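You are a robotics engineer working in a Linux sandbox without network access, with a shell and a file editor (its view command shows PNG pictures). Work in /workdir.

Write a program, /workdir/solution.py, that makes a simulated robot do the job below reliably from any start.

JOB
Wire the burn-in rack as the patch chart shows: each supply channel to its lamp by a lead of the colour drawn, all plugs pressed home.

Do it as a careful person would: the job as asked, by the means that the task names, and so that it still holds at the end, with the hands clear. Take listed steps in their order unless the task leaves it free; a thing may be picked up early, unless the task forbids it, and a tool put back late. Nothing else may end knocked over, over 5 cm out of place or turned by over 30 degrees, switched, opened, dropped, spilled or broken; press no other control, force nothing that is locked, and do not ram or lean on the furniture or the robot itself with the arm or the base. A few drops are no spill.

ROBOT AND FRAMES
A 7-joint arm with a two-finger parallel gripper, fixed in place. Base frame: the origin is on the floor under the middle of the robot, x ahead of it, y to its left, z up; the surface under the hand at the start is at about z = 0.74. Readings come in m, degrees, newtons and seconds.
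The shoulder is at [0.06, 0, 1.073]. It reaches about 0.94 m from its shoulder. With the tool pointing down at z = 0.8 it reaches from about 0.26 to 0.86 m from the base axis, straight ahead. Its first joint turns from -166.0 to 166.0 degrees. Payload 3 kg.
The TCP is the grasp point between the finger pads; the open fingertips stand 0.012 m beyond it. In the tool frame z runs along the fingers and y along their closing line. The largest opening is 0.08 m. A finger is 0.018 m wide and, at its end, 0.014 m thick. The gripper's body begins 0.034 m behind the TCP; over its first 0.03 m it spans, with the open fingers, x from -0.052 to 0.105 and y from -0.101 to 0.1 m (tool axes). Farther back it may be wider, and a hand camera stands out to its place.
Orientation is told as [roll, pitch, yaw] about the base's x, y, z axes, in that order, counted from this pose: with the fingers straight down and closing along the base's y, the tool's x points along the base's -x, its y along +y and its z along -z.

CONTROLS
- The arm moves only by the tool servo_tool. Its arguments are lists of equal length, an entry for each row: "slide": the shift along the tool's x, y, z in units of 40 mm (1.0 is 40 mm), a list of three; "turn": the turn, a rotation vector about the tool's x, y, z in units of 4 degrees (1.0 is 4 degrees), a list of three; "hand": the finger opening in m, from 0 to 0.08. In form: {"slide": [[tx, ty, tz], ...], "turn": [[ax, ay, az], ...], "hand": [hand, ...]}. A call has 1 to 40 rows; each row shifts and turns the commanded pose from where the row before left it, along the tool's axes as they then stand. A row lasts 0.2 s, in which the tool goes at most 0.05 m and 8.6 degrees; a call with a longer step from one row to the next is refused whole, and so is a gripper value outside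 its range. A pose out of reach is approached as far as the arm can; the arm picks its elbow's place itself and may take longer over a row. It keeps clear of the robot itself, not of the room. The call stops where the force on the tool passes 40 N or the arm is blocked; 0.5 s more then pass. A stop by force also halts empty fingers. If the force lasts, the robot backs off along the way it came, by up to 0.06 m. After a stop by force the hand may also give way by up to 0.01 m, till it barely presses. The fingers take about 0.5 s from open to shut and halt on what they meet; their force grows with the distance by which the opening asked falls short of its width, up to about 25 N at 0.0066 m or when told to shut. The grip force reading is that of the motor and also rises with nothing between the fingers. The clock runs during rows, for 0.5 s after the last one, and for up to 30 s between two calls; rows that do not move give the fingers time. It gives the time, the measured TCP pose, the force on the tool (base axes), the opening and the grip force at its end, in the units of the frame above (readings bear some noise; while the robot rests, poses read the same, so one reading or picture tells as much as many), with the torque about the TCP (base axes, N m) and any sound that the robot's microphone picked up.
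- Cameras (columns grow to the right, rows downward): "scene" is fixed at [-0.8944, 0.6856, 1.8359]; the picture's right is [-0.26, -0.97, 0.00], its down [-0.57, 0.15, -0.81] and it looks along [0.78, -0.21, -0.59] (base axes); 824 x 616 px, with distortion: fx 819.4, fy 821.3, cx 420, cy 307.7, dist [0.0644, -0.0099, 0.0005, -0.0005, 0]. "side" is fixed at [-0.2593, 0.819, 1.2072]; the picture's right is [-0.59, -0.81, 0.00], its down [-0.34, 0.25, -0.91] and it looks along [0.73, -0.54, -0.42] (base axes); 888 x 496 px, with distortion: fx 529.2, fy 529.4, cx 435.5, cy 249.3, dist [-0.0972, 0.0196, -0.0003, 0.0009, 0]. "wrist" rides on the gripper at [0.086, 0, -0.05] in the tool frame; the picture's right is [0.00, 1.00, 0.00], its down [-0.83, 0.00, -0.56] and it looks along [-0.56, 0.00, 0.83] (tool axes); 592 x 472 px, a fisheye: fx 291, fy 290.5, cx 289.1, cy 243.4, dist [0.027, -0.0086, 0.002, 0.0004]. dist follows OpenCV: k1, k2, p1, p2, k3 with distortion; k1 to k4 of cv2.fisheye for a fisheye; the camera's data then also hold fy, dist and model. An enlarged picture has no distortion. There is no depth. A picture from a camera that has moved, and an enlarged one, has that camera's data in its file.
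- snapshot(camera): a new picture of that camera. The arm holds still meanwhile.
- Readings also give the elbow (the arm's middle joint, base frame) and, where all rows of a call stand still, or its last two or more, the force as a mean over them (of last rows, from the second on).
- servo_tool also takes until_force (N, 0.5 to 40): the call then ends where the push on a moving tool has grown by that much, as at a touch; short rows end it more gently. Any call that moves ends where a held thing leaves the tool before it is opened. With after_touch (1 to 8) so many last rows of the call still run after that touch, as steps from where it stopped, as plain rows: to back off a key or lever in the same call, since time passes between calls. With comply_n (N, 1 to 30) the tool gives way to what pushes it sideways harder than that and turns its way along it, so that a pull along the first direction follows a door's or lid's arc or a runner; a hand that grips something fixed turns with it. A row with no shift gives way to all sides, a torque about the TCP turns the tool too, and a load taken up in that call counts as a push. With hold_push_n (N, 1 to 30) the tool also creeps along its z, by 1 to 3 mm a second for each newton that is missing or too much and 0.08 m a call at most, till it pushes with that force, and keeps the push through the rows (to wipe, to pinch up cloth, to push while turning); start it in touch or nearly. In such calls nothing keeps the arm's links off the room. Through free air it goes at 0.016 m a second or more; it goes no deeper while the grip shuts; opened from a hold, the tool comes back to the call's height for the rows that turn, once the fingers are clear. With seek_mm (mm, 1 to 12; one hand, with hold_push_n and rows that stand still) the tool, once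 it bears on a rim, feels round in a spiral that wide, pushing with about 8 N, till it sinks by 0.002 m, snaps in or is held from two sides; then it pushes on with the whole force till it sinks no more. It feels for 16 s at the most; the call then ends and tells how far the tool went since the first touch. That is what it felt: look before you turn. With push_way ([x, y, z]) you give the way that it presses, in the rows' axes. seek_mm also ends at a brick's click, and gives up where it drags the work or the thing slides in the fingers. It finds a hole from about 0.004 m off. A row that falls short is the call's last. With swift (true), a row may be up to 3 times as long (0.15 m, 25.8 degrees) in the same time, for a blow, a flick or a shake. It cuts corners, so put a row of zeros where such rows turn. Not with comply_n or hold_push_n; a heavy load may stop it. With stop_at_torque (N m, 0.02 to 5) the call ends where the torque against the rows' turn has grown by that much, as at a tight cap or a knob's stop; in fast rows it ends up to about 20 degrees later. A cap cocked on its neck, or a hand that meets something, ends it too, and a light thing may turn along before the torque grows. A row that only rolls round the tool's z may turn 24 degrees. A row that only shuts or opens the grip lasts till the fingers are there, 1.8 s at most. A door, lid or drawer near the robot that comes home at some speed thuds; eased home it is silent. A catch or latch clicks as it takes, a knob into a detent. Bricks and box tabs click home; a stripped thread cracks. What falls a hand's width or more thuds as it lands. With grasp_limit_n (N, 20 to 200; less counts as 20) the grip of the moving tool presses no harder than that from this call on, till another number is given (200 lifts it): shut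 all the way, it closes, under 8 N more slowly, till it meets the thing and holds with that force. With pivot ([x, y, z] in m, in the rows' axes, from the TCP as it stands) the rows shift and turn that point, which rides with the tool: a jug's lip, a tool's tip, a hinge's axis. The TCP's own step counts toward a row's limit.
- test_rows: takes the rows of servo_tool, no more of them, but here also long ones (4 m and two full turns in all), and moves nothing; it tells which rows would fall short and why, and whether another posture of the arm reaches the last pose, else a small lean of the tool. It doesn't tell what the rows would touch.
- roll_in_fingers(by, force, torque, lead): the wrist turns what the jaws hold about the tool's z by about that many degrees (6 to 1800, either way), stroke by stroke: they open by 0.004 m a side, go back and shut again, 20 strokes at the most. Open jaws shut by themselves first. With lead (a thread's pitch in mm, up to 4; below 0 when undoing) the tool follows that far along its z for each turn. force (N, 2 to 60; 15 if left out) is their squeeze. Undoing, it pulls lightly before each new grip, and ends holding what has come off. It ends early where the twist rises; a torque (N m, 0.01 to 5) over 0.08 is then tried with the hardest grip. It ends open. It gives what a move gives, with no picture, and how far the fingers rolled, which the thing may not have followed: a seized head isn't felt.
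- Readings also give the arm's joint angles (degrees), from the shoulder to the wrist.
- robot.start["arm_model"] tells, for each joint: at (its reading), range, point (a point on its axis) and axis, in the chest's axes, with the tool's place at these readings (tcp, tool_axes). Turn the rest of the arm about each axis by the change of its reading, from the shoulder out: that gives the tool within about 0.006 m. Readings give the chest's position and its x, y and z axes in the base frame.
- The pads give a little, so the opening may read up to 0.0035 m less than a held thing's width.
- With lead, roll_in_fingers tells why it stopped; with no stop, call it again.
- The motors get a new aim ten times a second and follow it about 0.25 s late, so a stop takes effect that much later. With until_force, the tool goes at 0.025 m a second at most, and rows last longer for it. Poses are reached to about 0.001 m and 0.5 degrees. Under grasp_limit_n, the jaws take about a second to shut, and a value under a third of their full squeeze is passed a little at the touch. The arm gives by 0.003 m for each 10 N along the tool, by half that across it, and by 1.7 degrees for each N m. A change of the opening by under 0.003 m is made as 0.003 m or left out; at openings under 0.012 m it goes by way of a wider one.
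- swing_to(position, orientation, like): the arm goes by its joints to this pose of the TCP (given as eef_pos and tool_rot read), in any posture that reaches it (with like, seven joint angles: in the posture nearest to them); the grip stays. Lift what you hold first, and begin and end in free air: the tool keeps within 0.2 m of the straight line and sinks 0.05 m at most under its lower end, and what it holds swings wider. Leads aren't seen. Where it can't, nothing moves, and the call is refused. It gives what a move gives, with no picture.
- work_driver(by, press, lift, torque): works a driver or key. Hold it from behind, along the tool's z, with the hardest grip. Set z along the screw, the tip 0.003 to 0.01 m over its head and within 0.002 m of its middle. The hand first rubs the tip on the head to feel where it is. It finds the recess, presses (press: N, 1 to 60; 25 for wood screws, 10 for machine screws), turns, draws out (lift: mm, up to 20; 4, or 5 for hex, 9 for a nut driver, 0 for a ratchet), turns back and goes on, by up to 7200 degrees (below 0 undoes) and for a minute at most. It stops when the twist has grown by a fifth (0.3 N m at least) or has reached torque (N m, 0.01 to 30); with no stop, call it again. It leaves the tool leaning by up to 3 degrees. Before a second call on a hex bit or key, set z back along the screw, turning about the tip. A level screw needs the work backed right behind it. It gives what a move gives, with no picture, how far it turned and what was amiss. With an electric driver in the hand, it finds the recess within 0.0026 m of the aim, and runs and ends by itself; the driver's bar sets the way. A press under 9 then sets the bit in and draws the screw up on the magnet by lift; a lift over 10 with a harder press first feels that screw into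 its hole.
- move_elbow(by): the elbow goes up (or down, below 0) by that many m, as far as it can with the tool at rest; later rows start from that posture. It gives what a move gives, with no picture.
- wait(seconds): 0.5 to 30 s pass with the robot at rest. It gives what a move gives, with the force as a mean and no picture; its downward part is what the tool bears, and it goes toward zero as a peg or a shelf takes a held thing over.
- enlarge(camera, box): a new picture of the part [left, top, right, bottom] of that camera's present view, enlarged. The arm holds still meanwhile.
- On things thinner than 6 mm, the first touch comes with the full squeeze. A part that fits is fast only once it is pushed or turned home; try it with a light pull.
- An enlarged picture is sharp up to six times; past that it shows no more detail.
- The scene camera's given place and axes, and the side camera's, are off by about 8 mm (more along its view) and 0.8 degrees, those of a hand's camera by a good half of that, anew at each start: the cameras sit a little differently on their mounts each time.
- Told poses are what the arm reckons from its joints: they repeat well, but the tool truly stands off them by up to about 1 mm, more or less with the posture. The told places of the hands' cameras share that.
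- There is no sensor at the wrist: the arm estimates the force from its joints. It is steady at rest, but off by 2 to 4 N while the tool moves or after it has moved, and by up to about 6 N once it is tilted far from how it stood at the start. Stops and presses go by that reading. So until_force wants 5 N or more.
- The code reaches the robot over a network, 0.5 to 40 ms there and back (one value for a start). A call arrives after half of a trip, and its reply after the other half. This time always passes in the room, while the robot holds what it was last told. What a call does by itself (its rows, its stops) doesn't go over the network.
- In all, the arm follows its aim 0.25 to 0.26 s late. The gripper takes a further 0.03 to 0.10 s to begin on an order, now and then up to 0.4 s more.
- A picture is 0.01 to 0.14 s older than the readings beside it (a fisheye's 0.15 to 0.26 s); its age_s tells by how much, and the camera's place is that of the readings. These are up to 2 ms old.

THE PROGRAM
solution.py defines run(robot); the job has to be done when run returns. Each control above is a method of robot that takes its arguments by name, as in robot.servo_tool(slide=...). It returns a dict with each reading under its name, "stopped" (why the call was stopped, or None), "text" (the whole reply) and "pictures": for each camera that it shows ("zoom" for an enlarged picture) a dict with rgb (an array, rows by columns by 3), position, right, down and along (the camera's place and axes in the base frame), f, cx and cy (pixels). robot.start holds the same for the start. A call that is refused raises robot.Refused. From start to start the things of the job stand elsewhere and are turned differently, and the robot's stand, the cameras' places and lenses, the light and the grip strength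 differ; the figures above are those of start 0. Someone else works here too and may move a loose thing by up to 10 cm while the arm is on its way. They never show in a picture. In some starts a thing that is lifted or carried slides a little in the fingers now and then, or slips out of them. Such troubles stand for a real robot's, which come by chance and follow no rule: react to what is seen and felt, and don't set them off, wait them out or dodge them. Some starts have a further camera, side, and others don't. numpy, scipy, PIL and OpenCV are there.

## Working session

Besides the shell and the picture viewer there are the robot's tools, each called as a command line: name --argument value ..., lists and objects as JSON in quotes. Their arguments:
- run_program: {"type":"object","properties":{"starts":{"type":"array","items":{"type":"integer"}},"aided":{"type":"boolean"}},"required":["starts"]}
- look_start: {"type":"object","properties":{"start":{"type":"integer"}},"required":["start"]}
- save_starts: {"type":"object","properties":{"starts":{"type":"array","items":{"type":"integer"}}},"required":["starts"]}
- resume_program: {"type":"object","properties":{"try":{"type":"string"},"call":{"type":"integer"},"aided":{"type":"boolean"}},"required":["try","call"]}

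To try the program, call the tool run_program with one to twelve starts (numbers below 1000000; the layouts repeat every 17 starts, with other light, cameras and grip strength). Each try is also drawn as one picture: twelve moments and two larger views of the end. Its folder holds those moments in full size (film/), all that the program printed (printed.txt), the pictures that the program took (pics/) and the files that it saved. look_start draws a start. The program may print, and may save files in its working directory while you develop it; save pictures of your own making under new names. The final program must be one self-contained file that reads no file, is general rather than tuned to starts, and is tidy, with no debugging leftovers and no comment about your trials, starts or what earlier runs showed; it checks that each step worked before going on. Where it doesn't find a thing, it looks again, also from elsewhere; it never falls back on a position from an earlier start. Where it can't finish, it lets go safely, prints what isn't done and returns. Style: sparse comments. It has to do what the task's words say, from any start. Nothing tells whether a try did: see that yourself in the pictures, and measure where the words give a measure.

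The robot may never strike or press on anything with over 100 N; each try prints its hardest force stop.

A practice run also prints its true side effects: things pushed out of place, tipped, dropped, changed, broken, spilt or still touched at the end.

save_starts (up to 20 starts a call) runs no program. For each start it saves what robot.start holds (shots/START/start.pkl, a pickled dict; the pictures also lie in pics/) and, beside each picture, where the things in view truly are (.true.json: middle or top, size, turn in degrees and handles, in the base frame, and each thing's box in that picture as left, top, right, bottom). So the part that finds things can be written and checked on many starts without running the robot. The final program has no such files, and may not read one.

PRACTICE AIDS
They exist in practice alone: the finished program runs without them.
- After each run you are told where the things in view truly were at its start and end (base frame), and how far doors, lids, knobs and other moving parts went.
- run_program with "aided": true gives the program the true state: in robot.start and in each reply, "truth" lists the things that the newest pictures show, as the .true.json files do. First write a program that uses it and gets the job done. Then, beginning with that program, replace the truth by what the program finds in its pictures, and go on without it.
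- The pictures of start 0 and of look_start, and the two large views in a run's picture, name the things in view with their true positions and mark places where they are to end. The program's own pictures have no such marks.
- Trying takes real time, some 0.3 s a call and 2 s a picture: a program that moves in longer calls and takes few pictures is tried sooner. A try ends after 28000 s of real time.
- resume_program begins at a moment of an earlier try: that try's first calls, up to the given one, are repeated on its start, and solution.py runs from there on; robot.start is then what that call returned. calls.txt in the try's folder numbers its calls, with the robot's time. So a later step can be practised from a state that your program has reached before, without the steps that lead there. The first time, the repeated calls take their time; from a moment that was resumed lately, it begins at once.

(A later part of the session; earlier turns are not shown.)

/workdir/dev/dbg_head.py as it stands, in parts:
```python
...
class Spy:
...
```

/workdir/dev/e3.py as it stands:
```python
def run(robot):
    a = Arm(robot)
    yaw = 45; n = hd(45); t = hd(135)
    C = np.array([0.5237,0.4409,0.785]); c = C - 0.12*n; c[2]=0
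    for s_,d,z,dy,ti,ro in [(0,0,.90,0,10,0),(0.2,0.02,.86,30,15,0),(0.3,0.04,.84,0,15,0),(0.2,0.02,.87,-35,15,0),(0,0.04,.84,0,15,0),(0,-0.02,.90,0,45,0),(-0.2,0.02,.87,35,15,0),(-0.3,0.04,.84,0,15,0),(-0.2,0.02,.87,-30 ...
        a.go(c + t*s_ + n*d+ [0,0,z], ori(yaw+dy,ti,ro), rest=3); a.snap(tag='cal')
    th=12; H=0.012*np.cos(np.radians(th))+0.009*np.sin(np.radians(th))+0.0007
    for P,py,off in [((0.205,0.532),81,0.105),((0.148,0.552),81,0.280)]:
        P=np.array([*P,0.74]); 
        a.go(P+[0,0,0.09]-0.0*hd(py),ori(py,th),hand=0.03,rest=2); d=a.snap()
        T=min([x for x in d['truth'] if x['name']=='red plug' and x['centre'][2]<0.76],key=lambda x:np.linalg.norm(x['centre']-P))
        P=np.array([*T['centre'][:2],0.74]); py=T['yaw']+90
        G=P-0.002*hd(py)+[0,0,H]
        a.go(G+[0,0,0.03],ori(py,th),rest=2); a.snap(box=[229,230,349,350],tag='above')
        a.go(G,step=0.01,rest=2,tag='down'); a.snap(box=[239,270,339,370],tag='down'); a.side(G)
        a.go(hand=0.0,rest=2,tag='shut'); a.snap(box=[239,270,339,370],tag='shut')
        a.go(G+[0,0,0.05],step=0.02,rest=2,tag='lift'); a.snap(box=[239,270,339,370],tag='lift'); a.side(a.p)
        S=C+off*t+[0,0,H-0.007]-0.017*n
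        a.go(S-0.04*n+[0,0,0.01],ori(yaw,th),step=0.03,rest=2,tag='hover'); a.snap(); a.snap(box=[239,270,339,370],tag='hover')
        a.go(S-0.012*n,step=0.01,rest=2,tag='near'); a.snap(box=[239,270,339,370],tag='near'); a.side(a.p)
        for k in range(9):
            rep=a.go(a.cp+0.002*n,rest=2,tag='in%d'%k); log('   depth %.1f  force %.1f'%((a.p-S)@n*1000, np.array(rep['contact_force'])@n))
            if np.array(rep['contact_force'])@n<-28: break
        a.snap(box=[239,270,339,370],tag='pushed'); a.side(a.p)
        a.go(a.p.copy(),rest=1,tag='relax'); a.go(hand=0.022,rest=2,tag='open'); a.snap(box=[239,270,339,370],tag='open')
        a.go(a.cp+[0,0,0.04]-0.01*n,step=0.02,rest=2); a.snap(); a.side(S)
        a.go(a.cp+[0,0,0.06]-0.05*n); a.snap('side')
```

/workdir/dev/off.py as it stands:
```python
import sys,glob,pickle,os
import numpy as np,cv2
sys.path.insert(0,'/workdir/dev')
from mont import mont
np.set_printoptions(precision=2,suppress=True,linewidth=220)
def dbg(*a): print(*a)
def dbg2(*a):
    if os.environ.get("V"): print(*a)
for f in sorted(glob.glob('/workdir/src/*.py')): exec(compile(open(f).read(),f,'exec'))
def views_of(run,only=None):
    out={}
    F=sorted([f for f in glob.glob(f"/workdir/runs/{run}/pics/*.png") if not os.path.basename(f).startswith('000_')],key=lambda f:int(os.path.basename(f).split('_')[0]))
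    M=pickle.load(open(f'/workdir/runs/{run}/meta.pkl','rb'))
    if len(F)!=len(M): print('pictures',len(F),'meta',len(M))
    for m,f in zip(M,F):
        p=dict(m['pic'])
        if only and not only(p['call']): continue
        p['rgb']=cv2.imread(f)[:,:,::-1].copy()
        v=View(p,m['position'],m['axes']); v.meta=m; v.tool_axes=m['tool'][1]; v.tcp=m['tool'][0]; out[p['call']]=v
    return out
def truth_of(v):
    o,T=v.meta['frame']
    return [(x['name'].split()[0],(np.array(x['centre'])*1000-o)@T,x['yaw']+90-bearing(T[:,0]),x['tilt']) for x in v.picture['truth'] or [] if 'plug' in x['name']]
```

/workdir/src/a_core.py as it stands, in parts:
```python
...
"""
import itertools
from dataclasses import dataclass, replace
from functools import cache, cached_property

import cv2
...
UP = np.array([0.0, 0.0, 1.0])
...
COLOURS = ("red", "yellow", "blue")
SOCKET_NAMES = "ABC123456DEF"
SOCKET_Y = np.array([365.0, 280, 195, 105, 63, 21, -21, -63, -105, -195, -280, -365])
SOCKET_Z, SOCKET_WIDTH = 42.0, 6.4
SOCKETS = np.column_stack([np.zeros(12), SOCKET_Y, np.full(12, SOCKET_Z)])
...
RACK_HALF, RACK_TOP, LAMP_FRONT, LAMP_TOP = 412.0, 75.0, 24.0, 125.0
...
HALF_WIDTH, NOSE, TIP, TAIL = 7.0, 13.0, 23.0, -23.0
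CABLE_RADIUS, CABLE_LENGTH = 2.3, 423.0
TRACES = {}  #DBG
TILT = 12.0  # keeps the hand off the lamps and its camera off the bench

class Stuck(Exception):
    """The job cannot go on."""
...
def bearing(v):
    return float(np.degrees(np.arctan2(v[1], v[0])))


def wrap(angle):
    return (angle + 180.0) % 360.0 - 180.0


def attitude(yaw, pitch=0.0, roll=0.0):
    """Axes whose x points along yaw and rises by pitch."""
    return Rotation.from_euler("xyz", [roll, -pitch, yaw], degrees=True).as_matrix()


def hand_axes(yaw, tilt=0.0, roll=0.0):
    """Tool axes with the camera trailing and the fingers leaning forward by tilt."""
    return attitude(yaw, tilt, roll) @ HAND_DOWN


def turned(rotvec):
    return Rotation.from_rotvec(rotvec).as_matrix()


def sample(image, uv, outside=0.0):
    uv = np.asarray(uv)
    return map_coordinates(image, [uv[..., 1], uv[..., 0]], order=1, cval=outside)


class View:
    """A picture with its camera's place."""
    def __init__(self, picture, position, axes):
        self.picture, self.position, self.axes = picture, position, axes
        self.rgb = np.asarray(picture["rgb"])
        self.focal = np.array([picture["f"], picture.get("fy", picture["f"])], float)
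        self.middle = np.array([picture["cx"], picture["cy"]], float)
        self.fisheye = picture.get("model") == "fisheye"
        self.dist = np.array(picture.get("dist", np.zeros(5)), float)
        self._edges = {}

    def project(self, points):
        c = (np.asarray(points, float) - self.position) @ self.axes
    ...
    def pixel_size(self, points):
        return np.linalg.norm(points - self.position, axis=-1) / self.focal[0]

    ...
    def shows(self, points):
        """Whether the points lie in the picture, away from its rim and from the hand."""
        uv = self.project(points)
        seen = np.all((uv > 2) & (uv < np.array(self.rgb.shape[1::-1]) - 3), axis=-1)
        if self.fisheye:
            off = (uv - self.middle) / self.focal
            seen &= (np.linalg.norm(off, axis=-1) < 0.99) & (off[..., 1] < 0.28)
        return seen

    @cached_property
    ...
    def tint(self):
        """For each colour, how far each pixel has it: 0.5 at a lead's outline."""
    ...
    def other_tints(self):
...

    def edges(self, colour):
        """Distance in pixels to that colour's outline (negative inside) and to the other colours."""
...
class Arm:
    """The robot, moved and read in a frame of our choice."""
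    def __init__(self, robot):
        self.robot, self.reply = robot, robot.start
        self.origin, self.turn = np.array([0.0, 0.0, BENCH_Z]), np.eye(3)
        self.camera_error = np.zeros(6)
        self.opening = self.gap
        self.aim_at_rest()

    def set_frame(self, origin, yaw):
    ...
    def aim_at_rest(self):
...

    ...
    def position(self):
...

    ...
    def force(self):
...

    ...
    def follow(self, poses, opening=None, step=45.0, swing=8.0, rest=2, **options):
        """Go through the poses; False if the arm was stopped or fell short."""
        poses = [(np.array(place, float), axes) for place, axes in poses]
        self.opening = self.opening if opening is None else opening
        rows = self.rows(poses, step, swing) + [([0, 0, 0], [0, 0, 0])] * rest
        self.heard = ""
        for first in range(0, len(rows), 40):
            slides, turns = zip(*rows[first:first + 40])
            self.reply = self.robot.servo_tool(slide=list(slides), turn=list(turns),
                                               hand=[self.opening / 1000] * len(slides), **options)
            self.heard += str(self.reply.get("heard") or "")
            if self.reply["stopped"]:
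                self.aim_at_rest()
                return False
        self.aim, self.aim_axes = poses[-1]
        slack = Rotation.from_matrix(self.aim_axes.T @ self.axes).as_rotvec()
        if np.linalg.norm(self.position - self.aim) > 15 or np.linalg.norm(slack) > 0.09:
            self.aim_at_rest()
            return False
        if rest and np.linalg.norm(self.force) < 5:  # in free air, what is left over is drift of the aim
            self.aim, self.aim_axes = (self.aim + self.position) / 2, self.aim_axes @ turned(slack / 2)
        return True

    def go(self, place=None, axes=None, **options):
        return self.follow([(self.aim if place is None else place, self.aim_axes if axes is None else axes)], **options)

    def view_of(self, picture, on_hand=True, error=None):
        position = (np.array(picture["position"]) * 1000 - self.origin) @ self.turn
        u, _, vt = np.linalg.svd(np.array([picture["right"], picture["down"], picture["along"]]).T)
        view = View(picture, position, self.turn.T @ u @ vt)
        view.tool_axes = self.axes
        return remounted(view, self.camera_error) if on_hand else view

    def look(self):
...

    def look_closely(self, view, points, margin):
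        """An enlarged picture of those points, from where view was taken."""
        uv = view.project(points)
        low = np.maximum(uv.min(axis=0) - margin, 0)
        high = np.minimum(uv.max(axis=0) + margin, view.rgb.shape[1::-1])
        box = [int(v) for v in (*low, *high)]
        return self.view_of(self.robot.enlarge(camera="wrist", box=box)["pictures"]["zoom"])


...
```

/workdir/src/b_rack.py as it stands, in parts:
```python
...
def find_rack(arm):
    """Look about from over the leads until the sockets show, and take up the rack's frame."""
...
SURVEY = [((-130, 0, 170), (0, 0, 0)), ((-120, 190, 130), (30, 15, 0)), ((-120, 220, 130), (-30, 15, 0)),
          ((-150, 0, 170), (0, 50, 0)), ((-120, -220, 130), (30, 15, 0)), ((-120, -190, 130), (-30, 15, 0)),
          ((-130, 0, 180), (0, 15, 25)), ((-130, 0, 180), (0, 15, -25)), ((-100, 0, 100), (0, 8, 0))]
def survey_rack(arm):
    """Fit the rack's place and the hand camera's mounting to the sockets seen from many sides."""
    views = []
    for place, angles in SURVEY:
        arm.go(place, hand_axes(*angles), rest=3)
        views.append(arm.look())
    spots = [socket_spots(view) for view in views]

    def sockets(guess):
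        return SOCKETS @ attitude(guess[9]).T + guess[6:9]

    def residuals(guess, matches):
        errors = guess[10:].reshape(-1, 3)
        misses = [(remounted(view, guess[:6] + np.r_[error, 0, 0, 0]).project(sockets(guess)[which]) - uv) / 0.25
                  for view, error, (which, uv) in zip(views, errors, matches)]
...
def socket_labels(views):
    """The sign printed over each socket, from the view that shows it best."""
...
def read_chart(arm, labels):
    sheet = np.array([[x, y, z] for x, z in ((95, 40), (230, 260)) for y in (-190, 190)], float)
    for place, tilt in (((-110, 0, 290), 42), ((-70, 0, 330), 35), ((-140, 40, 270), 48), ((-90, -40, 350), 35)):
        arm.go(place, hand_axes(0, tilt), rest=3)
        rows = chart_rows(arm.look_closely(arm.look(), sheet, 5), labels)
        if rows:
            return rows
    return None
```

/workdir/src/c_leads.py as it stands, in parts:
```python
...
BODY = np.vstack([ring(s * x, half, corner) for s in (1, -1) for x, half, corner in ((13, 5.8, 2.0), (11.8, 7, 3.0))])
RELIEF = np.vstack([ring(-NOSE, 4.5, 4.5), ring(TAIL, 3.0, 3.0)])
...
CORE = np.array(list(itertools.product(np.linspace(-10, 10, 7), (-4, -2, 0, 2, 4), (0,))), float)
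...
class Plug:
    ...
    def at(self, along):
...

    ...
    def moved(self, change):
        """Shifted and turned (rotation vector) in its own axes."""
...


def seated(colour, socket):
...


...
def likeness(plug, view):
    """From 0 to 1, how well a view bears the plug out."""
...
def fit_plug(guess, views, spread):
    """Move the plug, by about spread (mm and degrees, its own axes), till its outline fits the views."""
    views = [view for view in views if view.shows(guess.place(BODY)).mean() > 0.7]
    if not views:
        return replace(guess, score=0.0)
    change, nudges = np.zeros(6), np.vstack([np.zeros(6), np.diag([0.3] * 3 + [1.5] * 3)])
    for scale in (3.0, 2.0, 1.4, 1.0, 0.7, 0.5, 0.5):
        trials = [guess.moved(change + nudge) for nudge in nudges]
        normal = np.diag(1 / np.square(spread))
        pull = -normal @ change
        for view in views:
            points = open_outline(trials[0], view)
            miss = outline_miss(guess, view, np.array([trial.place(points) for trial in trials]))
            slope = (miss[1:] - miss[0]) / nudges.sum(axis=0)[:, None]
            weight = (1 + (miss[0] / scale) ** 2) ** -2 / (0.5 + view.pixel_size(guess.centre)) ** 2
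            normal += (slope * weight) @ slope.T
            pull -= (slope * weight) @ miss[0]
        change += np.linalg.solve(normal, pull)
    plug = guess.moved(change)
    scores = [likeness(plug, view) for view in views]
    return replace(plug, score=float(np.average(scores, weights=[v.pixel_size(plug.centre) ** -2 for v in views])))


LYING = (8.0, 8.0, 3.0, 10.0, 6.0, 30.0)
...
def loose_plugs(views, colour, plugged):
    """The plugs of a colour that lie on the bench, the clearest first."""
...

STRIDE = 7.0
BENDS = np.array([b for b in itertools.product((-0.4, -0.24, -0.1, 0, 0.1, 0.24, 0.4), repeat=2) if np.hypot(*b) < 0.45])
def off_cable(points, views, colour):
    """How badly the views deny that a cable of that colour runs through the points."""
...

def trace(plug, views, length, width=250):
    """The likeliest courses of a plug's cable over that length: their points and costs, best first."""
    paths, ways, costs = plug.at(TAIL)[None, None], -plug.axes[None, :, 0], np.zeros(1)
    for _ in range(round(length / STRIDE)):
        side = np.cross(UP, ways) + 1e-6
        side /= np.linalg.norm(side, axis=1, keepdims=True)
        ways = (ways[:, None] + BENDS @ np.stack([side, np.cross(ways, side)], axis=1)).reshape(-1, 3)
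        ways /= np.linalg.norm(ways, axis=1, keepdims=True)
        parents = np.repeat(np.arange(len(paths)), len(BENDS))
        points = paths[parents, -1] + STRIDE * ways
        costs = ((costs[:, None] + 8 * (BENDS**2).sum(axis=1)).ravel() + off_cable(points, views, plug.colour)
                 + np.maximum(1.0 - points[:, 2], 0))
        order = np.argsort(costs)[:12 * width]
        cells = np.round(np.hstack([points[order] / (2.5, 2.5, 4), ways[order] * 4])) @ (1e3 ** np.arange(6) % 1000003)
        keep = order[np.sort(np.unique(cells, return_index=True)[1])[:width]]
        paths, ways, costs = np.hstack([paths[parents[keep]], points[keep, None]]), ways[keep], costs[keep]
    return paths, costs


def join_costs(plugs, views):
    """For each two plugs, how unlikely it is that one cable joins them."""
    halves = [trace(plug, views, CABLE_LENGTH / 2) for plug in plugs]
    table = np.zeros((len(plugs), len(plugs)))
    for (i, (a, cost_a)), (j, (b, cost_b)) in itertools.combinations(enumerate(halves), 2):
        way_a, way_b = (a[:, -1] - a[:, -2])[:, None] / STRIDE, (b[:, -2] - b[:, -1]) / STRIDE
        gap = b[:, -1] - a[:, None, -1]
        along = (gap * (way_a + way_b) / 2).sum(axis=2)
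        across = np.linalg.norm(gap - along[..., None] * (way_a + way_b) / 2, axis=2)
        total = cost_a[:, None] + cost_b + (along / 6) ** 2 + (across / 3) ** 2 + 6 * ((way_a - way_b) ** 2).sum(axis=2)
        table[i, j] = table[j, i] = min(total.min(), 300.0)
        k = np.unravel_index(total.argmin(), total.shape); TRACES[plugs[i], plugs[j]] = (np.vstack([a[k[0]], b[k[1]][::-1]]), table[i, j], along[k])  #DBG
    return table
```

```bash
cd /workdir; python - <<'E'
s=open('src/a_core.py').read()
s=s.replace("from functools import cache, cached_property","from functools import cached_property")
s=s.replace("import itertools\n","import itertools\nimport re\nfrom collections import Counter\n")
s=s.replace("TILT = 12.0  #","TILT = 14.0  #")
s=s.replace('''        self._edges = {}

    def project''','''        self.hidden = None
        self._edges = {}

    def project''')
s=s.replace('''& (off[..., 1] < 0.28)
        return seen
''','''& (off[..., 1] < 0.28)
        return seen & ~self.hidden(points) if self.hidden else seen
''')
s=s.replace('''        self.opening = self.gap
        self.aim_at_rest()
''','''        self.opening, self.heard = self.gap, ""
        self.aim_at_rest()
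        view = self.view_of(robot.start["pictures"]["wrist"])
        self.camera = View(view.picture, (view.position - self.position) @ self.axes, self.axes.T @ view.axes)
''')
s=s.replace('''            self.heard += str(self.reply.get("heard") or "")
''','''            self.heard += " ".join(re.findall(r"heard: (.*)", self.reply["text"]))
''')
s=s.replace('''        if rest and np.linalg.norm(self.force) < 5:  # in free air, what is left over is drift of the aim
            self.aim, self.aim_axes = (self.aim + self.position) / 2, self.aim_axes @ turned(slack / 2)
''','''        if rest and np.linalg.norm(self.force) < 5:  # in free air, what is left over is drift of the aim
            drift = self.position - self.aim
            self.aim = self.aim + drift * (0.5 if np.linalg.norm(drift) < 2 else 0.9)
            self.aim_axes = self.aim_axes @ turned(slack / 2)
''')
s=s.replace('''    def look_closely(self, view, points, margin):
        """An enlarged picture of those points, from where view was taken."""
        uv = view.project(points)
        low = np.maximum(uv.min(axis=0) - margin, 0)
        high = np.minimum(uv.max(axis=0) + margin, view.rgb.shape[1::-1])
''','''    def look_closely(self, points, margin):
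        """An enlarged picture of those points."""
        uv = self.camera.project((points - self.position) @ self.axes)
        low = np.maximum(uv.min(axis=0) - margin, 0)
        high = np.minimum(uv.max(axis=0) + margin, self.camera.rgb.shape[1::-1])
''')
s=s.replace('''    def view_of(self, picture''','''    def grip(self, opening):
        return self.go(opening=opening, rest=3)

    def look_from(self, place, axes):
        self.go(place, axes, rest=3)
        return self.look()

    def view_of(self, picture''')
open('src/a_core.py','w').write(s)

s=open('src/b_rack.py').read()
s=s.replace("arm.look_closely(arm.look(), sheet, 5)","arm.look_closely(sheet, 10)")
s=s.replace('''    views = []
    for place, angles in SURVEY:
        arm.go(place, hand_axes(*angles), rest=3)
        views.append(arm.look())
''','''    views = [arm.look_from(place, hand_axes(*angles)) for place, angles in SURVEY]
''')
open('src/b_rack.py','w').write(s)

s=open('src/c_leads.py').read()
s=s.replace("views = [view for view in views if view.shows(guess.place(BODY)).mean() > 0.7]","views = [view for view in views if view.shows(guess.at(-NOSE)) and view.shows(guess.at(NOSE))]")
i=s.index("def trace(")
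s=s[:i]+'''def trace(plug, views, length, width=250):
    """The likeliest courses of a plug's cable over that length: their points and costs, best first."""
    paths, ways, costs = plug.at(TAIL)[None, None], -plug.axes[None, :, 0], np.zeros(1)
    for _ in range(round(length / STRIDE)):
        side = np.cross(UP, ways) + 1e-6
        side /= np.linalg.norm(side, axis=1, keepdims=True)
        ways = (ways[:, None] + BENDS @ np.stack([side, np.cross(ways, side)], axis=1)).reshape(-1, 3)
        ways /= np.linalg.norm(ways, axis=1, keepdims=True)
        parents = np.repeat(np.arange(len(paths)), len(BENDS))
        points = paths[parents, -1] + STRIDE * ways
        costs = ((costs[:, None] + 8 * (BENDS**2).sum(axis=1)).ravel() + off_cable(points, views, plug.colour)
                 + np.clip(1.0 - points[:, 2], 0, 2))
        order = np.argsort(costs)[:12 * width]
        cells = np.round(np.hstack([points[order] / (2.5, 2.5, 4), ways[order] * 4])).astype(int)
        keep = order[np.sort(np.unique(cells, axis=0, return_index=True)[1])[:width]]
        paths, ways, costs = np.hstack([paths[parents[keep]], points[keep, None]]), ways[keep], costs[keep]
    return paths, costs


def join(first, second):
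    """The cost and course of the best cable made of two traced halves."""
    (a, cost_a), (b, cost_b) = first, second
    way_a, way_b = (a[:, -1] - a[:, -2])[:, None] / STRIDE, (b[:, -2] - b[:, -1]) / STRIDE
    way, gap = (way_a + way_b) / 2, b[:, -1] - a[:, None, -1]
    along = (gap * way).sum(axis=2)
    across = np.linalg.norm(gap - along[..., None] * way, axis=2)
    total = cost_a[:, None] + cost_b + (along / 6) ** 2 + (across / 3) ** 2 + 6 * ((way_a - way_b) ** 2).sum(axis=2)
    i, j = np.unravel_index(total.argmin(), total.shape)
    return min(total[i, j], 300.0), np.vstack([a[i], b[j, ::-1]])


def pairings(items):
    """All ways to group the items in twos; of an odd number, one stays single."""
    if len(items) < 2:
        yield []
    elif len(items) % 2:
        for single in items:
            yield from pairings([item for item in items if item is not single])
    else:
        for partner in items[1:]:
            for rest in pairings([item for item in items[1:] if item is not partner]):
                yield [(items[0], partner)] + rest


def plugged_in(views, colour):
    found = []
    for socket in range(len(SOCKETS)):
        guess = seated(colour, socket)
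        if max(sample(view.tint[colour], view.project(guess.place(CORE))).mean() for view in views) > 0.4:
            plug = fit_plug(guess, views, (4.0, 0.7, 0.7, 10.0, 3.0, 3.0))
            dbg2('   seat', colour, SOCKET_NAMES[socket], plug.centre - guess.centre, round(plug.score, 2))  #DBG
            if plug.score > 0.35 and np.linalg.norm(plug.at(TIP)[1:] - SOCKETS[socket, 1:]) < 4:
                found.append(plug)
    return found


@dataclass(eq=False)
class Lead:
    ends: list  # its two plugs, the one for the left socket first
    sockets: list  # where they belong
    path: np.ndarray

    @property
    def loose(self):
        return [plug for plug in self.ends if plug.socket is None]


def misplacement(plug, socket):
    if plug.socket is None:
        return np.linalg.norm(plug.centre - SOCKETS[socket]) ** 2 / 100
    return 0.0 if plug.socket == socket else 1e5


def find_leads(views, colour, chart):
    """The leads of a colour, each given to a row of the chart, and whether all of that is beyond doubt."""
    rows = [sorted(row[:2]) for row in chart if row[2] == colour]
    plugged = plugged_in(views, colour)
    plugs = (plugged + loose_plugs(views, colour, plugged))[:max(2 * len(rows), len(plugged))]
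    halves = {plug: trace(plug, views, CABLE_LENGTH / 2) for plug in plugs}
    cables = {pair: join(halves[pair[0]], halves[pair[1]]) for pair in itertools.combinations(plugs, 2)}

    def cost(pairing):
        return sum(cables[a, b][0] + 0.02 * np.linalg.norm(a.centre - b.centre)
                   - 15 * any({a.socket, b.socket} == set(row) for row in rows) for a, b in pairing)

    best, *others = sorted(pairings(plugs), key=cost)
    dbg('  ', colour, [(SOCKET_NAMES[p.socket] + '%+.1f' % (p.centre[0] + NOSE) if p.socket is not None else '%d,%d,%d/%d' % (*p.centre, p.yaw)) + ' %.2f' % p.score for p in plugs], [round(cost(p)) for p in [best] + others])  #DBG
    clear = len(plugs) == 2 * len(rows) and all(cost(other) > cost(best) + 15 for other in others)
    if not best:
        return [], clear
    costs = np.array([[[sum(map(misplacement, ends, row)) for ends in (pair, pair[::-1])] for row in rows]
                      for pair in best])
    return [Lead(list(best[i][::1 - 2 * costs[i, j].argmin()]), rows[j], cables[best[i]][1])
            for i, j in zip(*linear_sum_assignment(costs.min(axis=2)))], clear
'''
s=s.replace("STRIDE = 7.0","STRIDE = CABLE_LENGTH / 60")
open('src/c_leads.py','w').write(s)
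E
sed -i '/^TRACES = {}/d' src/a_core.py
cat > src/d_hand.py <<'E'
# Taking hold of a lead

FINGER_HALF, FINGER_THICK, FINGER_TIP = 9.0, 14.0, 12.0
OPENING = 26.0
GRIP_AT, LOW_GRIP, HIGH_GRIP = -3.0, 8.5, 12.3  # the TCP along a plug and over its axis
TRAVEL_Z = 72.0  # the fingertips clear the cables that are plugged in
HAND = np.array([[x, side * y, z] for side in (1, -1) for x, y, z in (
    (-9, 28, 12), (9, 28, 12), (-20, 101, -34), (20, 101, -34), (-33, 101, -55), (33, 101, -55),
    (-52, 25, -58), (105, 25, -40))], float)


@dataclass
class Grasp:
    place: np.ndarray
    axes: np.ndarray
    landing: np.ndarray  # where the fingers come down, to slide from there
    cost: float


def clutter_round(plug, cable, views):
    """Points inside whatever else lies about a plug, and for each whether it is the plug's own cable."""
    grid = np.mgrid[-95:96:2.0, -95:96:2.0, CABLE_RADIUS:62:2.2].reshape(3, -1).T + plug.centre * [1, 1, 0]
    grid = grid[grid[:, 0] < -2]
    for view in views:
        coloured = np.maximum(view.tint["red"], view.other_tints["red"])
        grid = grid[~view.shows(grid) | (sample(coloured, view.project(grid)) > 0.5)]
    shown = np.array([view.shows(grid) for view in views])
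    images = [view.project(grid) for view in views]
    found, own = [], []
    for colour in COLOURS:
        inside = np.array([sample(v.edges(colour)[0], uv) * v.pixel_size(grid) < -0.6 for v, uv in zip(views, images)])
        covered = np.array([sample(v.edges(colour)[1], uv) < 1 for v, uv in zip(views, images)])
        there = (inside | covered | ~shown).all(axis=0) & ((inside & shown).sum(axis=0) >= 2)
        if colour == plug.colour:
            there &= ~np.all([on_plug(plug, v, uv) | ~s for v, uv, s in zip(views, images, shown)], axis=0)
        near = np.linalg.norm((grid[there, None] - cable) / (6.5, 6.5, 8), axis=2).min(axis=1) < 1
        found.append(grid[there])
        own.append(near & (colour == plug.colour))
    return np.vstack(found), np.concatenate(own)


def on_plug(plug, view, uv):
    mask = np.zeros(view.rgb.shape[:2], np.uint8)
    hull = cv2.convexHull(view.project(plug.place(np.vstack([BODY * 1.1, RELIEF]))).round().astype(np.int32))
    return sample(cv2.fillConvexPoly(mask, hull, 1).astype(np.float32), uv) > 0.2


def can_stand(arm, place, axes):
    """Whether the hand keeps off the rack there, and the wrist within its turn."""
    x, _, z = (place + HAND @ axes.T).T
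    touches = ((x > -5) & (z < RACK_TOP + 5)) | ((x > LAMP_FRONT - 5) & (z < LAMP_TOP + 5))
    yaw = wrap(bearing(axes[:, 1]) - 90.0)
    wrist = bearing(arm.origin + arm.turn @ place) - bearing(arm.turn[:, 0]) - yaw
    return not touches.any() and abs(yaw) < 115 and -190 < wrist < 108


def best_approach(arm, place, yaw, tilt, top, clutter):
    """The way to bring the open fingers to a place that catches the least of other cables between them.

    The fingers come down where the bench is free and slide in, which pushes a cable that is in the way aside.
    """
    axes, level = hand_axes(yaw, tilt), attitude(yaw)
    if not can_stand(arm, place, axes):
        return Grasp(place, axes, place, np.inf)
    points, own = clutter
    ahead, left, rise = ((points - place) @ level).T
    ahead = ahead + rise * np.tan(np.radians(tilt))
    tips = place[2] - FINGER_TIP * np.cos(np.radians(tilt)) - FINGER_HALF * np.sin(np.radians(tilt))

    def caught(shift, lift=0.0):
        aside = np.abs(left - shift[1]) - OPENING / 2
        weight = np.where(own, 0.3 * (aside > -3), np.where(aside < FINGER_THICK / 2, 1.0, 0.3))
        inside = np.clip((FINGER_HALF + 5 - np.abs(ahead - shift[0])) / 3, 0, 1) * (aside < FINGER_THICK + 3)
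        return (weight * inside)[points[:, 2] + 0.5 > tips + lift].sum()

    best = Grasp(place, axes, place, caught((0, 0)))
    for shift in map(np.array, itertools.product(range(-70, 71, 7), range(-48, 49, 8))):
        lift = max(top + 1.5 - tips, 0.0) if shift[1] else 0.0
        cost = 3 + 0.08 * np.linalg.norm(shift) + 2 * bool(shift[1])
        if cost < best.cost:
            cost += caught(shift, lift) + 0.06 * caught(shift / 2, lift) + caught((0, 0)) - 0.94 * caught((0, 0), lift)
            landing = place + level @ [*shift, 0] + lift * UP
            if cost < best.cost and can_stand(arm, landing, axes):
                best = Grasp(place, axes, landing, cost)
    return best


def plug_grasps(arm, plug, clutter, turn=0.0):
    for (skew, toll), (rise, weak) in itertools.product(((0, 0), (13, 6), (-13, 6)), ((LOW_GRIP, 0), (HIGH_GRIP, 3))):
        place = plug.at(GRIP_AT)
        place[2] = max(place[2], HALF_WIDTH) + rise
        tilt = np.clip(TILT + plug.pitch, 2, 20) if not turn else 5.0
        grasp = best_approach(arm, place, plug.yaw + turn + skew, tilt, plug.centre[2] + HALF_WIDTH, clutter)
        yield replace(grasp, cost=grasp.cost + toll + weak)


def cable_grasps(arm, cable, clutter):
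    for i, skew in itertools.product(range(2, len(cable) - 1, 2), (0, 30, -30, 180, 150, -150)):
        place = cable[i].copy()
        place[2] = max(place[2] + 6, FINGER_TIP + 1)
        grasp = best_approach(arm, place, bearing(cable[i - 1] - cable[i + 1]) + skew, 0.0, cable[i, 2] + 4, clutter)
        yield replace(grasp, cost=grasp.cost + 4 + i + 3 * (skew % 180 != 0))


def overhead(place, axes):
    """The point at travelling height from which the fingers go straight along themselves to a place."""
    return place + axes[:, 2] * (TRAVEL_Z - place[2]) / axes[2, 2]


def turn_to(arm, place, axes, **options):
    """Go there without turning the wrist the wrong way round."""
    yaw = wrap(bearing(axes[:, 1]) - 90.0)
    halfway = [((arm.aim + place) / 2, hand_axes((wrap(arm.yaw) + yaw) / 2))] if abs(yaw - wrap(arm.yaw)) > 150 else []
    return arm.follow(halfway + [(place, axes)], **options)


def withdraw(arm):
    """Open a little and rise clear."""
    arm.grip(max(arm.gap + 8, 16))
    arm.go(overhead(arm.position, arm.axes) + 10 * UP, step=25)


def take_hold(arm, grasp, least, most):
    """Close on the lead; False, with the hand clear again, if the fingers don't hold what was meant."""
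    start = overhead(grasp.landing, grasp.axes)
    if turn_to(arm, start, grasp.axes, opening=OPENING):
        above = np.append(grasp.place[:2], grasp.landing[2])
        arm.follow([(place, grasp.axes) for place in (grasp.landing, above, grasp.place)], step=5, until_force=9)
        if np.linalg.norm(arm.position - grasp.place) < 4.5:
            arm.grip(0)
            if least < arm.gap < most:
                return True
    withdraw(arm)
    return False


def lift_out(arm, grasp, height):
    """Go back the way the fingers slid in, from under any cable, and up."""
    back = grasp.landing + 3 * UP
    return arm.follow([(place, grasp.axes) for place in (grasp.place + 3 * UP, back, np.append(back[:2], height))],
                      step=15, rest=0)


def in_hand(arm, plug):
    """The plug in the tool's frame, squared up between the pads."""
    centre, (x, _, z) = (plug.centre - arm.position) @ arm.axes, plug.axes[:, 0] @ arm.axes
    along = np.array([x, 0, z]) / np.hypot(x, z)
    return replace(plug, centre=centre * [1, 0, 1], axes=np.column_stack([along, [0, 1, 0], np.cross(along, [0, 1, 0])]))


def in_room(arm, held):
    return replace(held, centre=arm.position + arm.axes @ held.centre, axes=arm.axes @ held.axes)


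def measure_held(arm, held):
    """See where the plug now sits between the pads; None if it isn't there."""
    expected, place, axes = in_room(arm, held), arm.position, arm.axes
    view = arm.look_closely(expected.place(np.vstack([BODY, RELIEF])), 28)

    def behind_pads(points):
        x, y, _ = np.moveaxis((points - place) @ axes, -1, 0)
        return (np.abs(y) > 4) & (x < FINGER_HALF - 2)

    view.hidden = behind_pads
    fits = []
    for ahead, up, dip in ((0, 0, 0), (0, -3, 0), (0, 3, 0), (0, 0, 15), (0, 0, -15), (-6, 0, 0), (6, 0, 0)):
        guess = expected.moved(np.array([ahead, 0, up, 0, dip, 0], float))
        fits.append(fit_plug(guess, [view], (2.0, 0.5, 3.0, 1.5, 6.0, 1.5)))
        if fits[0].score > 0.7:
            break
    plug = max(fits, key=lambda p: p.score)
    dbg('   held', held.centre, '->', (plug.centre - place) @ axes, 'pitch %.1f -> %.1f' % (expected.pitch, plug.pitch), [round(f.score, 2) for f in fits], truth_near(arm, plug))  #DBG
    return in_hand(arm, plug) if plug.score > 0.4 else None


# Plugging in

def facing(held, socket, depth):
    """The tool's pose that has the held plug's tip that deep in a socket."""
    lean = np.degrees(np.arcsin(held.axes[2, 0]))
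    axes = hand_axes(0, np.clip(lean, TILT - 3, TILT + 14))
    return SOCKETS[socket] + [depth, 0, 0] - axes @ held.at(TIP), axes


def sits_well(held):
    """Whether a plug so held can go home, straight and with the fingers off the panel."""
    lean = np.degrees(np.arcsin(held.axes[2, 0]))
    corner = ([-FINGER_HALF, 0, FINGER_TIP] - held.centre) @ held.axes
    return TILT - 10 < lean < TILT + 20 and 0 < corner[0] < NOSE - 0.5 and corner[2] < 5


def press_home(arm, held, socket):
    """Push the plug, its pin in the socket, till it snaps in."""
    snapped = False
    for past in (5.5, 8.0):
        arm.go(*facing(held, socket, TIP - NOSE + past), step=1.5, rest=3)
        snapped = bool(arm.heard)
        if snapped or arm.force[0] < -28:
            break
    arm.go(arm.position - [0.25 * max(-arm.force[0] - 10, 0) / 4, 0, 0] if False else arm.aim + [0.25 * (arm.force[0] + 3), 0, 0])
    return snapped


def plug_in(arm, held, socket):
    """Put the held plug into a socket. Returns "home", "in" (without a snap) or None (still outside)."""
    for miss in ((0, 0), (0, 0), (0, 1.5), (0, -1.5), (1.5, 0), (-1.5, 0)):
        arm.go(*facing(held, socket, -12), step=15, rest=3)
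        held = measure_held(arm, held) if arm.gap > 11 else None
        if held is None or not sits_well(held):
            return None
        offset = np.array([0, *miss])
        place, axes = facing(held, socket, -3)
        arm.go(place + offset, axes, step=5)
        if np.linalg.norm(arm.position - place - offset) > 0.8:
            arm.go(place + offset, axes)
        arm.go(facing(held, socket, 6)[0] + offset, axes, step=2, until_force=16)
        heard, depth = arm.heard, in_room(arm, held).at(TIP)[0]
        dbg('   depth %.1f' % depth, 'F', arm.force)  #DBG
        if depth > 2.5 or (depth > 1 and arm.force[0] > -13):
            return "home" if press_home(arm, held, socket) or heard else "in"
    arm.go(*facing(held, socket, -12), step=15)
    return None


def grip_seated(arm, plug):
    """Take hold of a plug that is in a socket; the plug in the tool's frame, or None."""
    axes = hand_axes(0, TILT)
    place = np.array([plug.at(GRIP_AT)[0], SOCKET_Y[plug.socket], SOCKET_Z + LOW_GRIP])
    arm.go(place + [-40, 0, 60], axes, opening=OPENING)
    if take_hold(arm, Grasp(place, axes, place, 0.0), 12, 15.5):
        return in_hand(arm, plug)
    return None
E
python - <<'E'
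s=open('/workdir/src/d_hand.py').read()
s=s.replace('''    arm.go(arm.position - [0.25 * max(-arm.force[0] - 10, 0) / 4, 0, 0] if False else arm.aim + [0.25 * (arm.force[0] + 3), 0, 0])
''','''    arm.go(arm.aim + [0.25 * min(arm.force[0] + 3, 0), 0, 0])
''')
open('/workdir/src/d_hand.py','w').write(s)
E
cat > src/e_job.py <<'E'
# The job

OVERVIEW = [(-130, y, 270) for y in (220, 0, -220)]
SECOND_LOOK = [(-190, -330, 220), (-110, -200, 210), (-200, -70, 200), (-110, 0, 210), (-200, 70, 200),
               (-110, 200, 210), (-190, 330, 220)]
MOST_STEPS, MOST_TRIES = 60, 9
PROUD = 1.2  # a plug that stands out farther than this is not home


def wired_path(sockets):
    """About how a lead hangs and lies between two sockets."""
    t = np.linspace(0, 1, 60)[:, None]
    a, b = SOCKETS[sockets] + [TAIL - NOSE, 0, 0]
    curves = [(1 - t) ** 2 * (1 + 2 * t) * a + t**2 * (3 - 2 * t) * b - 3 * t * (1 - t) * [bulge, 0, 0]
              for bulge in range(50, 300, 5)]
    return min(curves, key=lambda c: abs(np.linalg.norm(np.diff(c, axis=0), axis=1).sum() - 0.97 * CABLE_LENGTH))


def crowding(path, place):
    return np.exp(-(np.linalg.norm((path - place)[:, :2], axis=1) / 24) ** 2).sum()


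def next_lead(leads):
    """The lead to wire first, so that the cables come to lie over as few waiting plugs as can be."""
    paths = {lead: wired_path(lead.sockets) for lead in leads}
    cost = {(a, b): sum(crowding(paths[a], plug.centre) for plug in b.loose)
            + 0.3 * sum(crowding(b.path, plug.centre) for plug in a.loose)
            for a, b in itertools.permutations(leads, 2)}
    return min(itertools.permutations(leads), key=lambda order: sum(map(cost.get, itertools.combinations(order, 2))))[0]


def next_end(lead):
    """The end to plug in next, with its socket: first one that goes away from the other, the shorter way."""
    def cost(end):
        plug, socket = lead.ends[end], lead.sockets[end]
        outward = (SOCKET_Y[socket] - plug.centre[1]) * (1 - 2 * end)
        return np.inf if plug.socket is not None else outward if outward > -15 else 500 - outward

    end = min((0, 1), key=cost)
    return lead.ends[end], lead.sockets[end]


def free_place(plug, lead, leads):
    """A spot near the plug where it can be taken up again without hindrance."""
    others = np.vstack([other.path for other in leads if other is not lead] + [[[0, 0, 0]]])
    partner = next(end for end in lead.ends if end is not plug)

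    def cost(place):
        span = np.linalg.norm(place - partner.centre)
        return (crowding(others, place) + crowding(others, place - [25, 0, 0]) + max(span - 250, 70 - span, 0) / 10
                + np.linalg.norm(place - plug.centre) / 60 + max(-150 - place[0], abs(place[1]) - 380, 0) / 40)

    return min((np.array([x, plug.centre[1] + y, HALF_WIDTH]) for x in range(-220, -99, 15)
                for y in range(-120, 121, 15)), key=cost)


class Job:
    def __init__(self, robot):
        self.arm = Arm(robot)
        self.chart, self.leads = [], []
        self.tries, self.unsnapped = Counter(), set()

    def run(self):
        self.prepare()
        for _ in range(MOST_STEPS):
            self.take_stock()
            if not self.undone():
                return
            if not self.step():
                self.take_stock(thorough=True)
                if self.undone() and not self.step():
                    return

    def prepare(self):
        for _ in range(3):
            find_rack(self.arm)
            views = survey_rack(self.arm)
            self.chart = views and read_chart(self.arm, socket_labels(views)) or []
            if self.chart:
                return
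        raise Stuck("the sockets' names or the chart could not be read")

    def take_stock(self, thorough=False):
        arm = self.arm
        places = SECOND_LOOK if thorough else OVERVIEW
        places = places if abs(places[0][1] - arm.position[1]) < abs(places[-1][1] - arm.position[1]) else places[::-1]
        self.rise()
        views = [arm.look_from(place, hand_axes(0, -15)) for place in places]
        dbg('STOCK', arm.robot.n, 'elbow', arm.reply['elbow'], arm.reply['joint angles'])  #DBG
        found = [find_leads(views, colour, self.chart) for colour in COLOURS]
        self.leads = [lead for leads, _ in found for lead in leads]
        if not thorough and not all(clear for _, clear in found):
            self.take_stock(thorough=True)

    def rise(self):
        arm = self.arm
        x, y, z = arm.position
        if z < 140:
            turn_to(arm, np.array([min(x, -70), y, 150]), hand_axes(0, 5), rest=0)

    def is_home(self, plug, socket):
        return plug.socket == socket and plug.at(NOSE)[0] > -PROUD and socket not in self.unsnapped

    def undone(self):
        done = [lead.sockets for lead in self.leads if all(map(self.is_home, lead.ends, lead.sockets))]
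        return [row for row in self.chart if sorted(row[:2]) not in done]

    def step(self):
        """Do the next thing that is wanted; False if nothing more can be tried."""
        ends = [(lead, plug, socket) for lead in self.leads for plug, socket in zip(lead.ends, lead.sockets)]
        for lead, plug, socket in ends:
            if plug.socket is not None and not self.is_home(plug, socket) and self.tries[plug.socket] < MOST_TRIES:
                self.tries[plug.socket] += 1
                if plug.socket == socket:
                    self.press_again(plug)
                else:
                    self.unplug(plug, lead)
                return True
        taken = [plug.socket for _, plug, _ in ends]
        waiting = [lead for lead in self.leads if lead.loose
                   and next_end(lead)[1] not in taken and self.tries[next_end(lead)[1]] < MOST_TRIES]
        if not waiting:
            return False
        fresh = [lead for lead in waiting if self.tries[next_end(lead)[1]] < 5] or waiting
        lead = next_lead([lead for lead in fresh if len(lead.loose) == 1] or fresh)
        self.connect(lead, *next_end(lead))
        return True

    def inspect(self, plug):
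        """Look at a loose plug from three sides; it, the start of its cable and the clutter, or None."""
        arm = self.arm
        x, y, _ = plug.centre
        side = 70 * np.sign(arm.position[1] - y)
        views = [arm.look_from((min(x + 35, -30), y + s, 140), hand_axes(0)) for s in (side, -side)]
        views.append(arm.look_from((min(x, -45), y, TRAVEL_Z + 8), hand_axes(0, 6)))
        seen = fit_plug(plug, views, LYING)
        dbg('  inspect', arm.robot.n, seen.centre, 'yaw %.0f pitch %.0f' % (seen.yaw, seen.pitch), [round(likeness(seen, v), 2) for v in views], truth_near(arm, seen))  #DBG
        if seen.score < 0.3 or likeness(seen, views[-1]) < 0.15:
            return None
        cable = trace(seen, views, 90)[0][0]
        return seen, cable, clutter_round(seen, cable, views)

    def connect(self, lead, plug, socket):
        arm = self.arm
        self.tries[socket] += 1
        dbg('CONNECT', plug.colour, plug.centre, SOCKET_NAMES[socket], 'try', self.tries[socket])  #DBG
        found = self.inspect(plug)
        if not found:
            return
        seen, cable, clutter = found
        grasp = min(plug_grasps(arm, seen, clutter), key=lambda g: g.cost)
        dbg('  grasp', grasp.place, 'slide', grasp.landing - grasp.place, 'cost %.1f' % grasp.cost, 'clutter', len(clutter[0]))  #DBG
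        if grasp.cost > 25 + 5 * self.tries[socket] or self.tries[socket] % 3 == 0:
            self.lay_aside(seen, cable, clutter, free_place(plug, lead, self.leads))
        elif take_hold(arm, grasp, 12, 15.5):
            held = in_hand(arm, seen)
            outcome = lift_out(arm, grasp, TRAVEL_Z) and self.carry(held, socket) and plug_in(arm, held, socket)
            dbg('  OUTCOME', outcome)  #DBG
            if outcome:
                self.leave_socket(socket, outcome == "home")
            else:
                self.put_down(free_place(plug, lead, self.leads))

    def carry(self, held, socket):
        arm = self.arm
        place, axes = facing(held, socket, -12)
        x, y, _ = arm.aim
        stops = [(min(x, -70), y, TRAVEL_Z), (-70, place[1], TRAVEL_Z), (place[0], place[1], TRAVEL_Z)]
        return arm.follow([(stop, axes) for stop in stops], step=25, swing=6)

    def leave_socket(self, socket, snapped):
        if snapped:
            self.unsnapped.discard(socket)
        else:
            self.unsnapped.add(socket)
        withdraw(self.arm)

    def put_down(self, place):
        """Lay whatever the fingers still hold on the bench."""
        arm = self.arm
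        if arm.gap > 2:
            axes = hand_axes(0, TILT)
            arm.follow([((min(arm.aim[0], -50), arm.aim[1], TRAVEL_Z), axes), (np.append(place[:2], TRAVEL_Z), axes)], step=25)
            arm.go(place + (HIGH_GRIP + 2) * UP, step=5, until_force=8)
        withdraw(arm)

    def lay_aside(self, plug, cable, clutter, goal):
        """Bring a plug that can't be taken as it lies to a free place, pointing at the rack."""
        arm = self.arm
        grasps = [*plug_grasps(arm, plug, clutter, 180.0), *cable_grasps(arm, cable, clutter)]
        grasp = min(grasps, key=lambda g: g.cost)
        dbg('  ASIDE', grasp.place - plug.centre, 'yaw %.0f' % (bearing(grasp.axes[:, 1]) - 90), 'slide', grasp.landing - grasp.place, 'cost %.1f' % grasp.cost, 'to', goal)  #DBG
        if grasp.cost == np.inf or not take_hold(arm, grasp, 2, 24):
            return
        yaw = wrap(bearing(grasp.axes[:, 1]) - 90.0)
        for share in np.linspace(1, 0, 11):
            turn = attitude(-share * np.clip(plug.yaw, -140, 140))
            place, axes = goal + turn @ (grasp.place - plug.centre), turn @ grasp.axes
            if abs(yaw - share * plug.yaw) < 115 and can_stand(arm, place, axes):
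                place[2] = grasp.place[2] + 2
                arm.follow([(grasp.place + 8 * UP, grasp.axes), (place + 6 * UP, axes), (place, axes)],
                           step=5, swing=3, until_force=10)
                break
        withdraw(arm)

    def press_again(self, plug):
        """Press a plug that was not heard to snap in, and try it with a light pull."""
        arm = self.arm
        dbg('PRESS', SOCKET_NAMES[plug.socket], plug.centre)  #DBG
        held = grip_seated(arm, plug)
        if held:
            press_home(arm, held, plug.socket)
            self.leave_socket(plug.socket, True)

    def unplug(self, plug, lead):
        arm = self.arm
        dbg('UNPLUG', SOCKET_NAMES[plug.socket], plug.centre)  #DBG
        held = grip_seated(arm, plug)
        if held:
            self.unsnapped.discard(plug.socket)
            if arm.go(arm.aim - [25, 0, 0], step=2):
                self.put_down(free_place(plug, lead, self.leads))
            else:
                withdraw(arm)


def run(robot):
    robot = Spy(robot)  #DBG
    job = Job(robot)
    try:
        job.run()
    except (Stuck, robot.Refused) as reason:
        print(f"Stopped: {reason}")
        if job.arm.opening == 0:
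            job.put_down(job.arm.position * [0, 1, 0] + [-130, 0, HALF_WIDTH])
    job.rise()
    for channel, lamp, colour in job.undone():
        print(f"Not done: channel {SOCKET_NAMES[channel]} to lamp {SOCKET_NAMES[lamp]} ({colour})")
    print('steps', sum(job.tries.values()), 'time', job.arm.reply['time_s'], 'undone', len(job.undone()))  #DBG
E
cat >> dev/dbg_head.py <<'E'
def dbg2(*a): pass
def truth_near(arm, plug):
    T = [((np.array(x['centre']) * 1000 - arm.origin) @ arm.turn, x) for x in arm.robot.truth or [] if 'plug' in x['name']]
    if not T: return ''
    c, x = min(T, key=lambda t: np.linalg.norm(t[0] - plug.centre))
    return 'TRUTH off %s yaw %.0f tilt %s' % (np.round(plug.centre - c, 1), wrap(plug.yaw - x['yaw'] - 90 + bearing(arm.turn[:, 0])), x['tilt']) if np.linalg.norm(c - plug.centre) < 15 else ''
E
cat > dev/build.sh <<'E'
#!/bin/bash
# dev build: build.sh ; final build: build.sh final
cd /workdir
if [ "$1" = final ]; then
  cat src/*.py | grep -v '#DBG' > solution.py
else
  cat src/*.py dev/dbg_head.py $@ > solution.py
fi
python -m py_compile solution.py && wc -l solution.py
E
chmod +x dev/build.sh; dev/build.sh; cd dev; cat > t_leads.py <<'E'
from off import *
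import time
CHART=[(3, 1, 'red'), (4, 0, 'blue'), (5, 9, 'yellow'), (6, 2, 'yellow'), (7, 11, 'red'), (8, 10, 'blue')]
if __name__=='__main__':
  for run in sys.argv[1:]:
    V=list(views_of(run,lambda c:c>=34).values()); t=time.time()
    L=[l for c in COLOURS for l in find_leads(V,c,CHART)[0]]
    print(time.time()-t)
    while L:
        l=next_lead(L); L.remove(l); p,s=next_end(l); print([SOCKET_NAMES[s] for s in l.sockets],[e.centre.round() for e in l.ends],SOCKET_NAMES[s])
E
python t_leads.py 006_start1 006_start10
```

```text
1219 solution.py
   red ['-93,338,8/37 0.87', '-124,-148,7/-21 0.85', '-60,287,7/36 0.85', '-148,-203,6/-25 0.84'] [70, 620, 620]
   yellow ['-103,-87,6/-28 0.83', '-100,-29,7/-5 0.82', '-107,72,7/-21 0.81', '-142,24,6/-35 0.81'] [49, 604, 605]
   blue ['-91,-315,7/-1 0.88', '-86,181,7/0 0.86', '-90,242,7/9 0.84', '-90,-253,7/-1 0.84'] [43, 620, 620]
5.630551338195801
['3', 'D'] [array([-101.,  -29.,    7.]), array([-104.,  -87.,    7.])] 3
['B', '1'] [array([-94., 338.,   8.]), array([-60., 287.,   8.])] 1
['A', '2'] [array([-91., 242.,   8.]), array([-87., 181.,   7.])] 2
['C', '4'] [array([-107.,   72.,    7.]), array([-142.,   25.,    7.])] 4
['6', 'E'] [array([ -91., -253.,    7.]), array([ -92., -315.,    7.])] 6
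['5', 'F'] [array([-124., -149.,    7.]), array([-149., -204.,    7.])] 5
   red ['-59,-153,7/-5 0.82', '-161,306,7/-33 0.82', '-64,-215,7/-6 0.81', '-127,357,7/-33 0.78'] [25, 621, 621]
   yellow ['-111,82,7/15 0.80', '-89,-39,7/-21 0.79', '-83,28,7/13 0.78', '-113,-96,6/-19 0.78'] [23, 44, 123]
   blue ['-115,-275,7/11 0.89', '-82,221,7/32 0.87', '-102,-336,7/10 0.86', '-49,169,7/32 0.85'] [49, 620, 620]
6.328456401824951
['C', '4'] [array([-111.,   82.,    7.]), array([-84.,  29.,   7.])] 4
['B', '1'] [array([-127.,  358.,    7.]), array([-162.,  307.,    7.])] 1
['3', 'D'] [array([-89., -40.,   7.]), array([-114.,  -97.,    7.])] 3
['6', 'E'] [array([-116., -276.,    7.]), array([-103., -336.,    7.])] 6
['5', 'F'] [array([ -59., -154.,    7.]), array([ -65., -215.,    7.])] 5
['A', '2'] [array([-82., 222.,   8.]), array([-49., 170.,   8.])] 2
```

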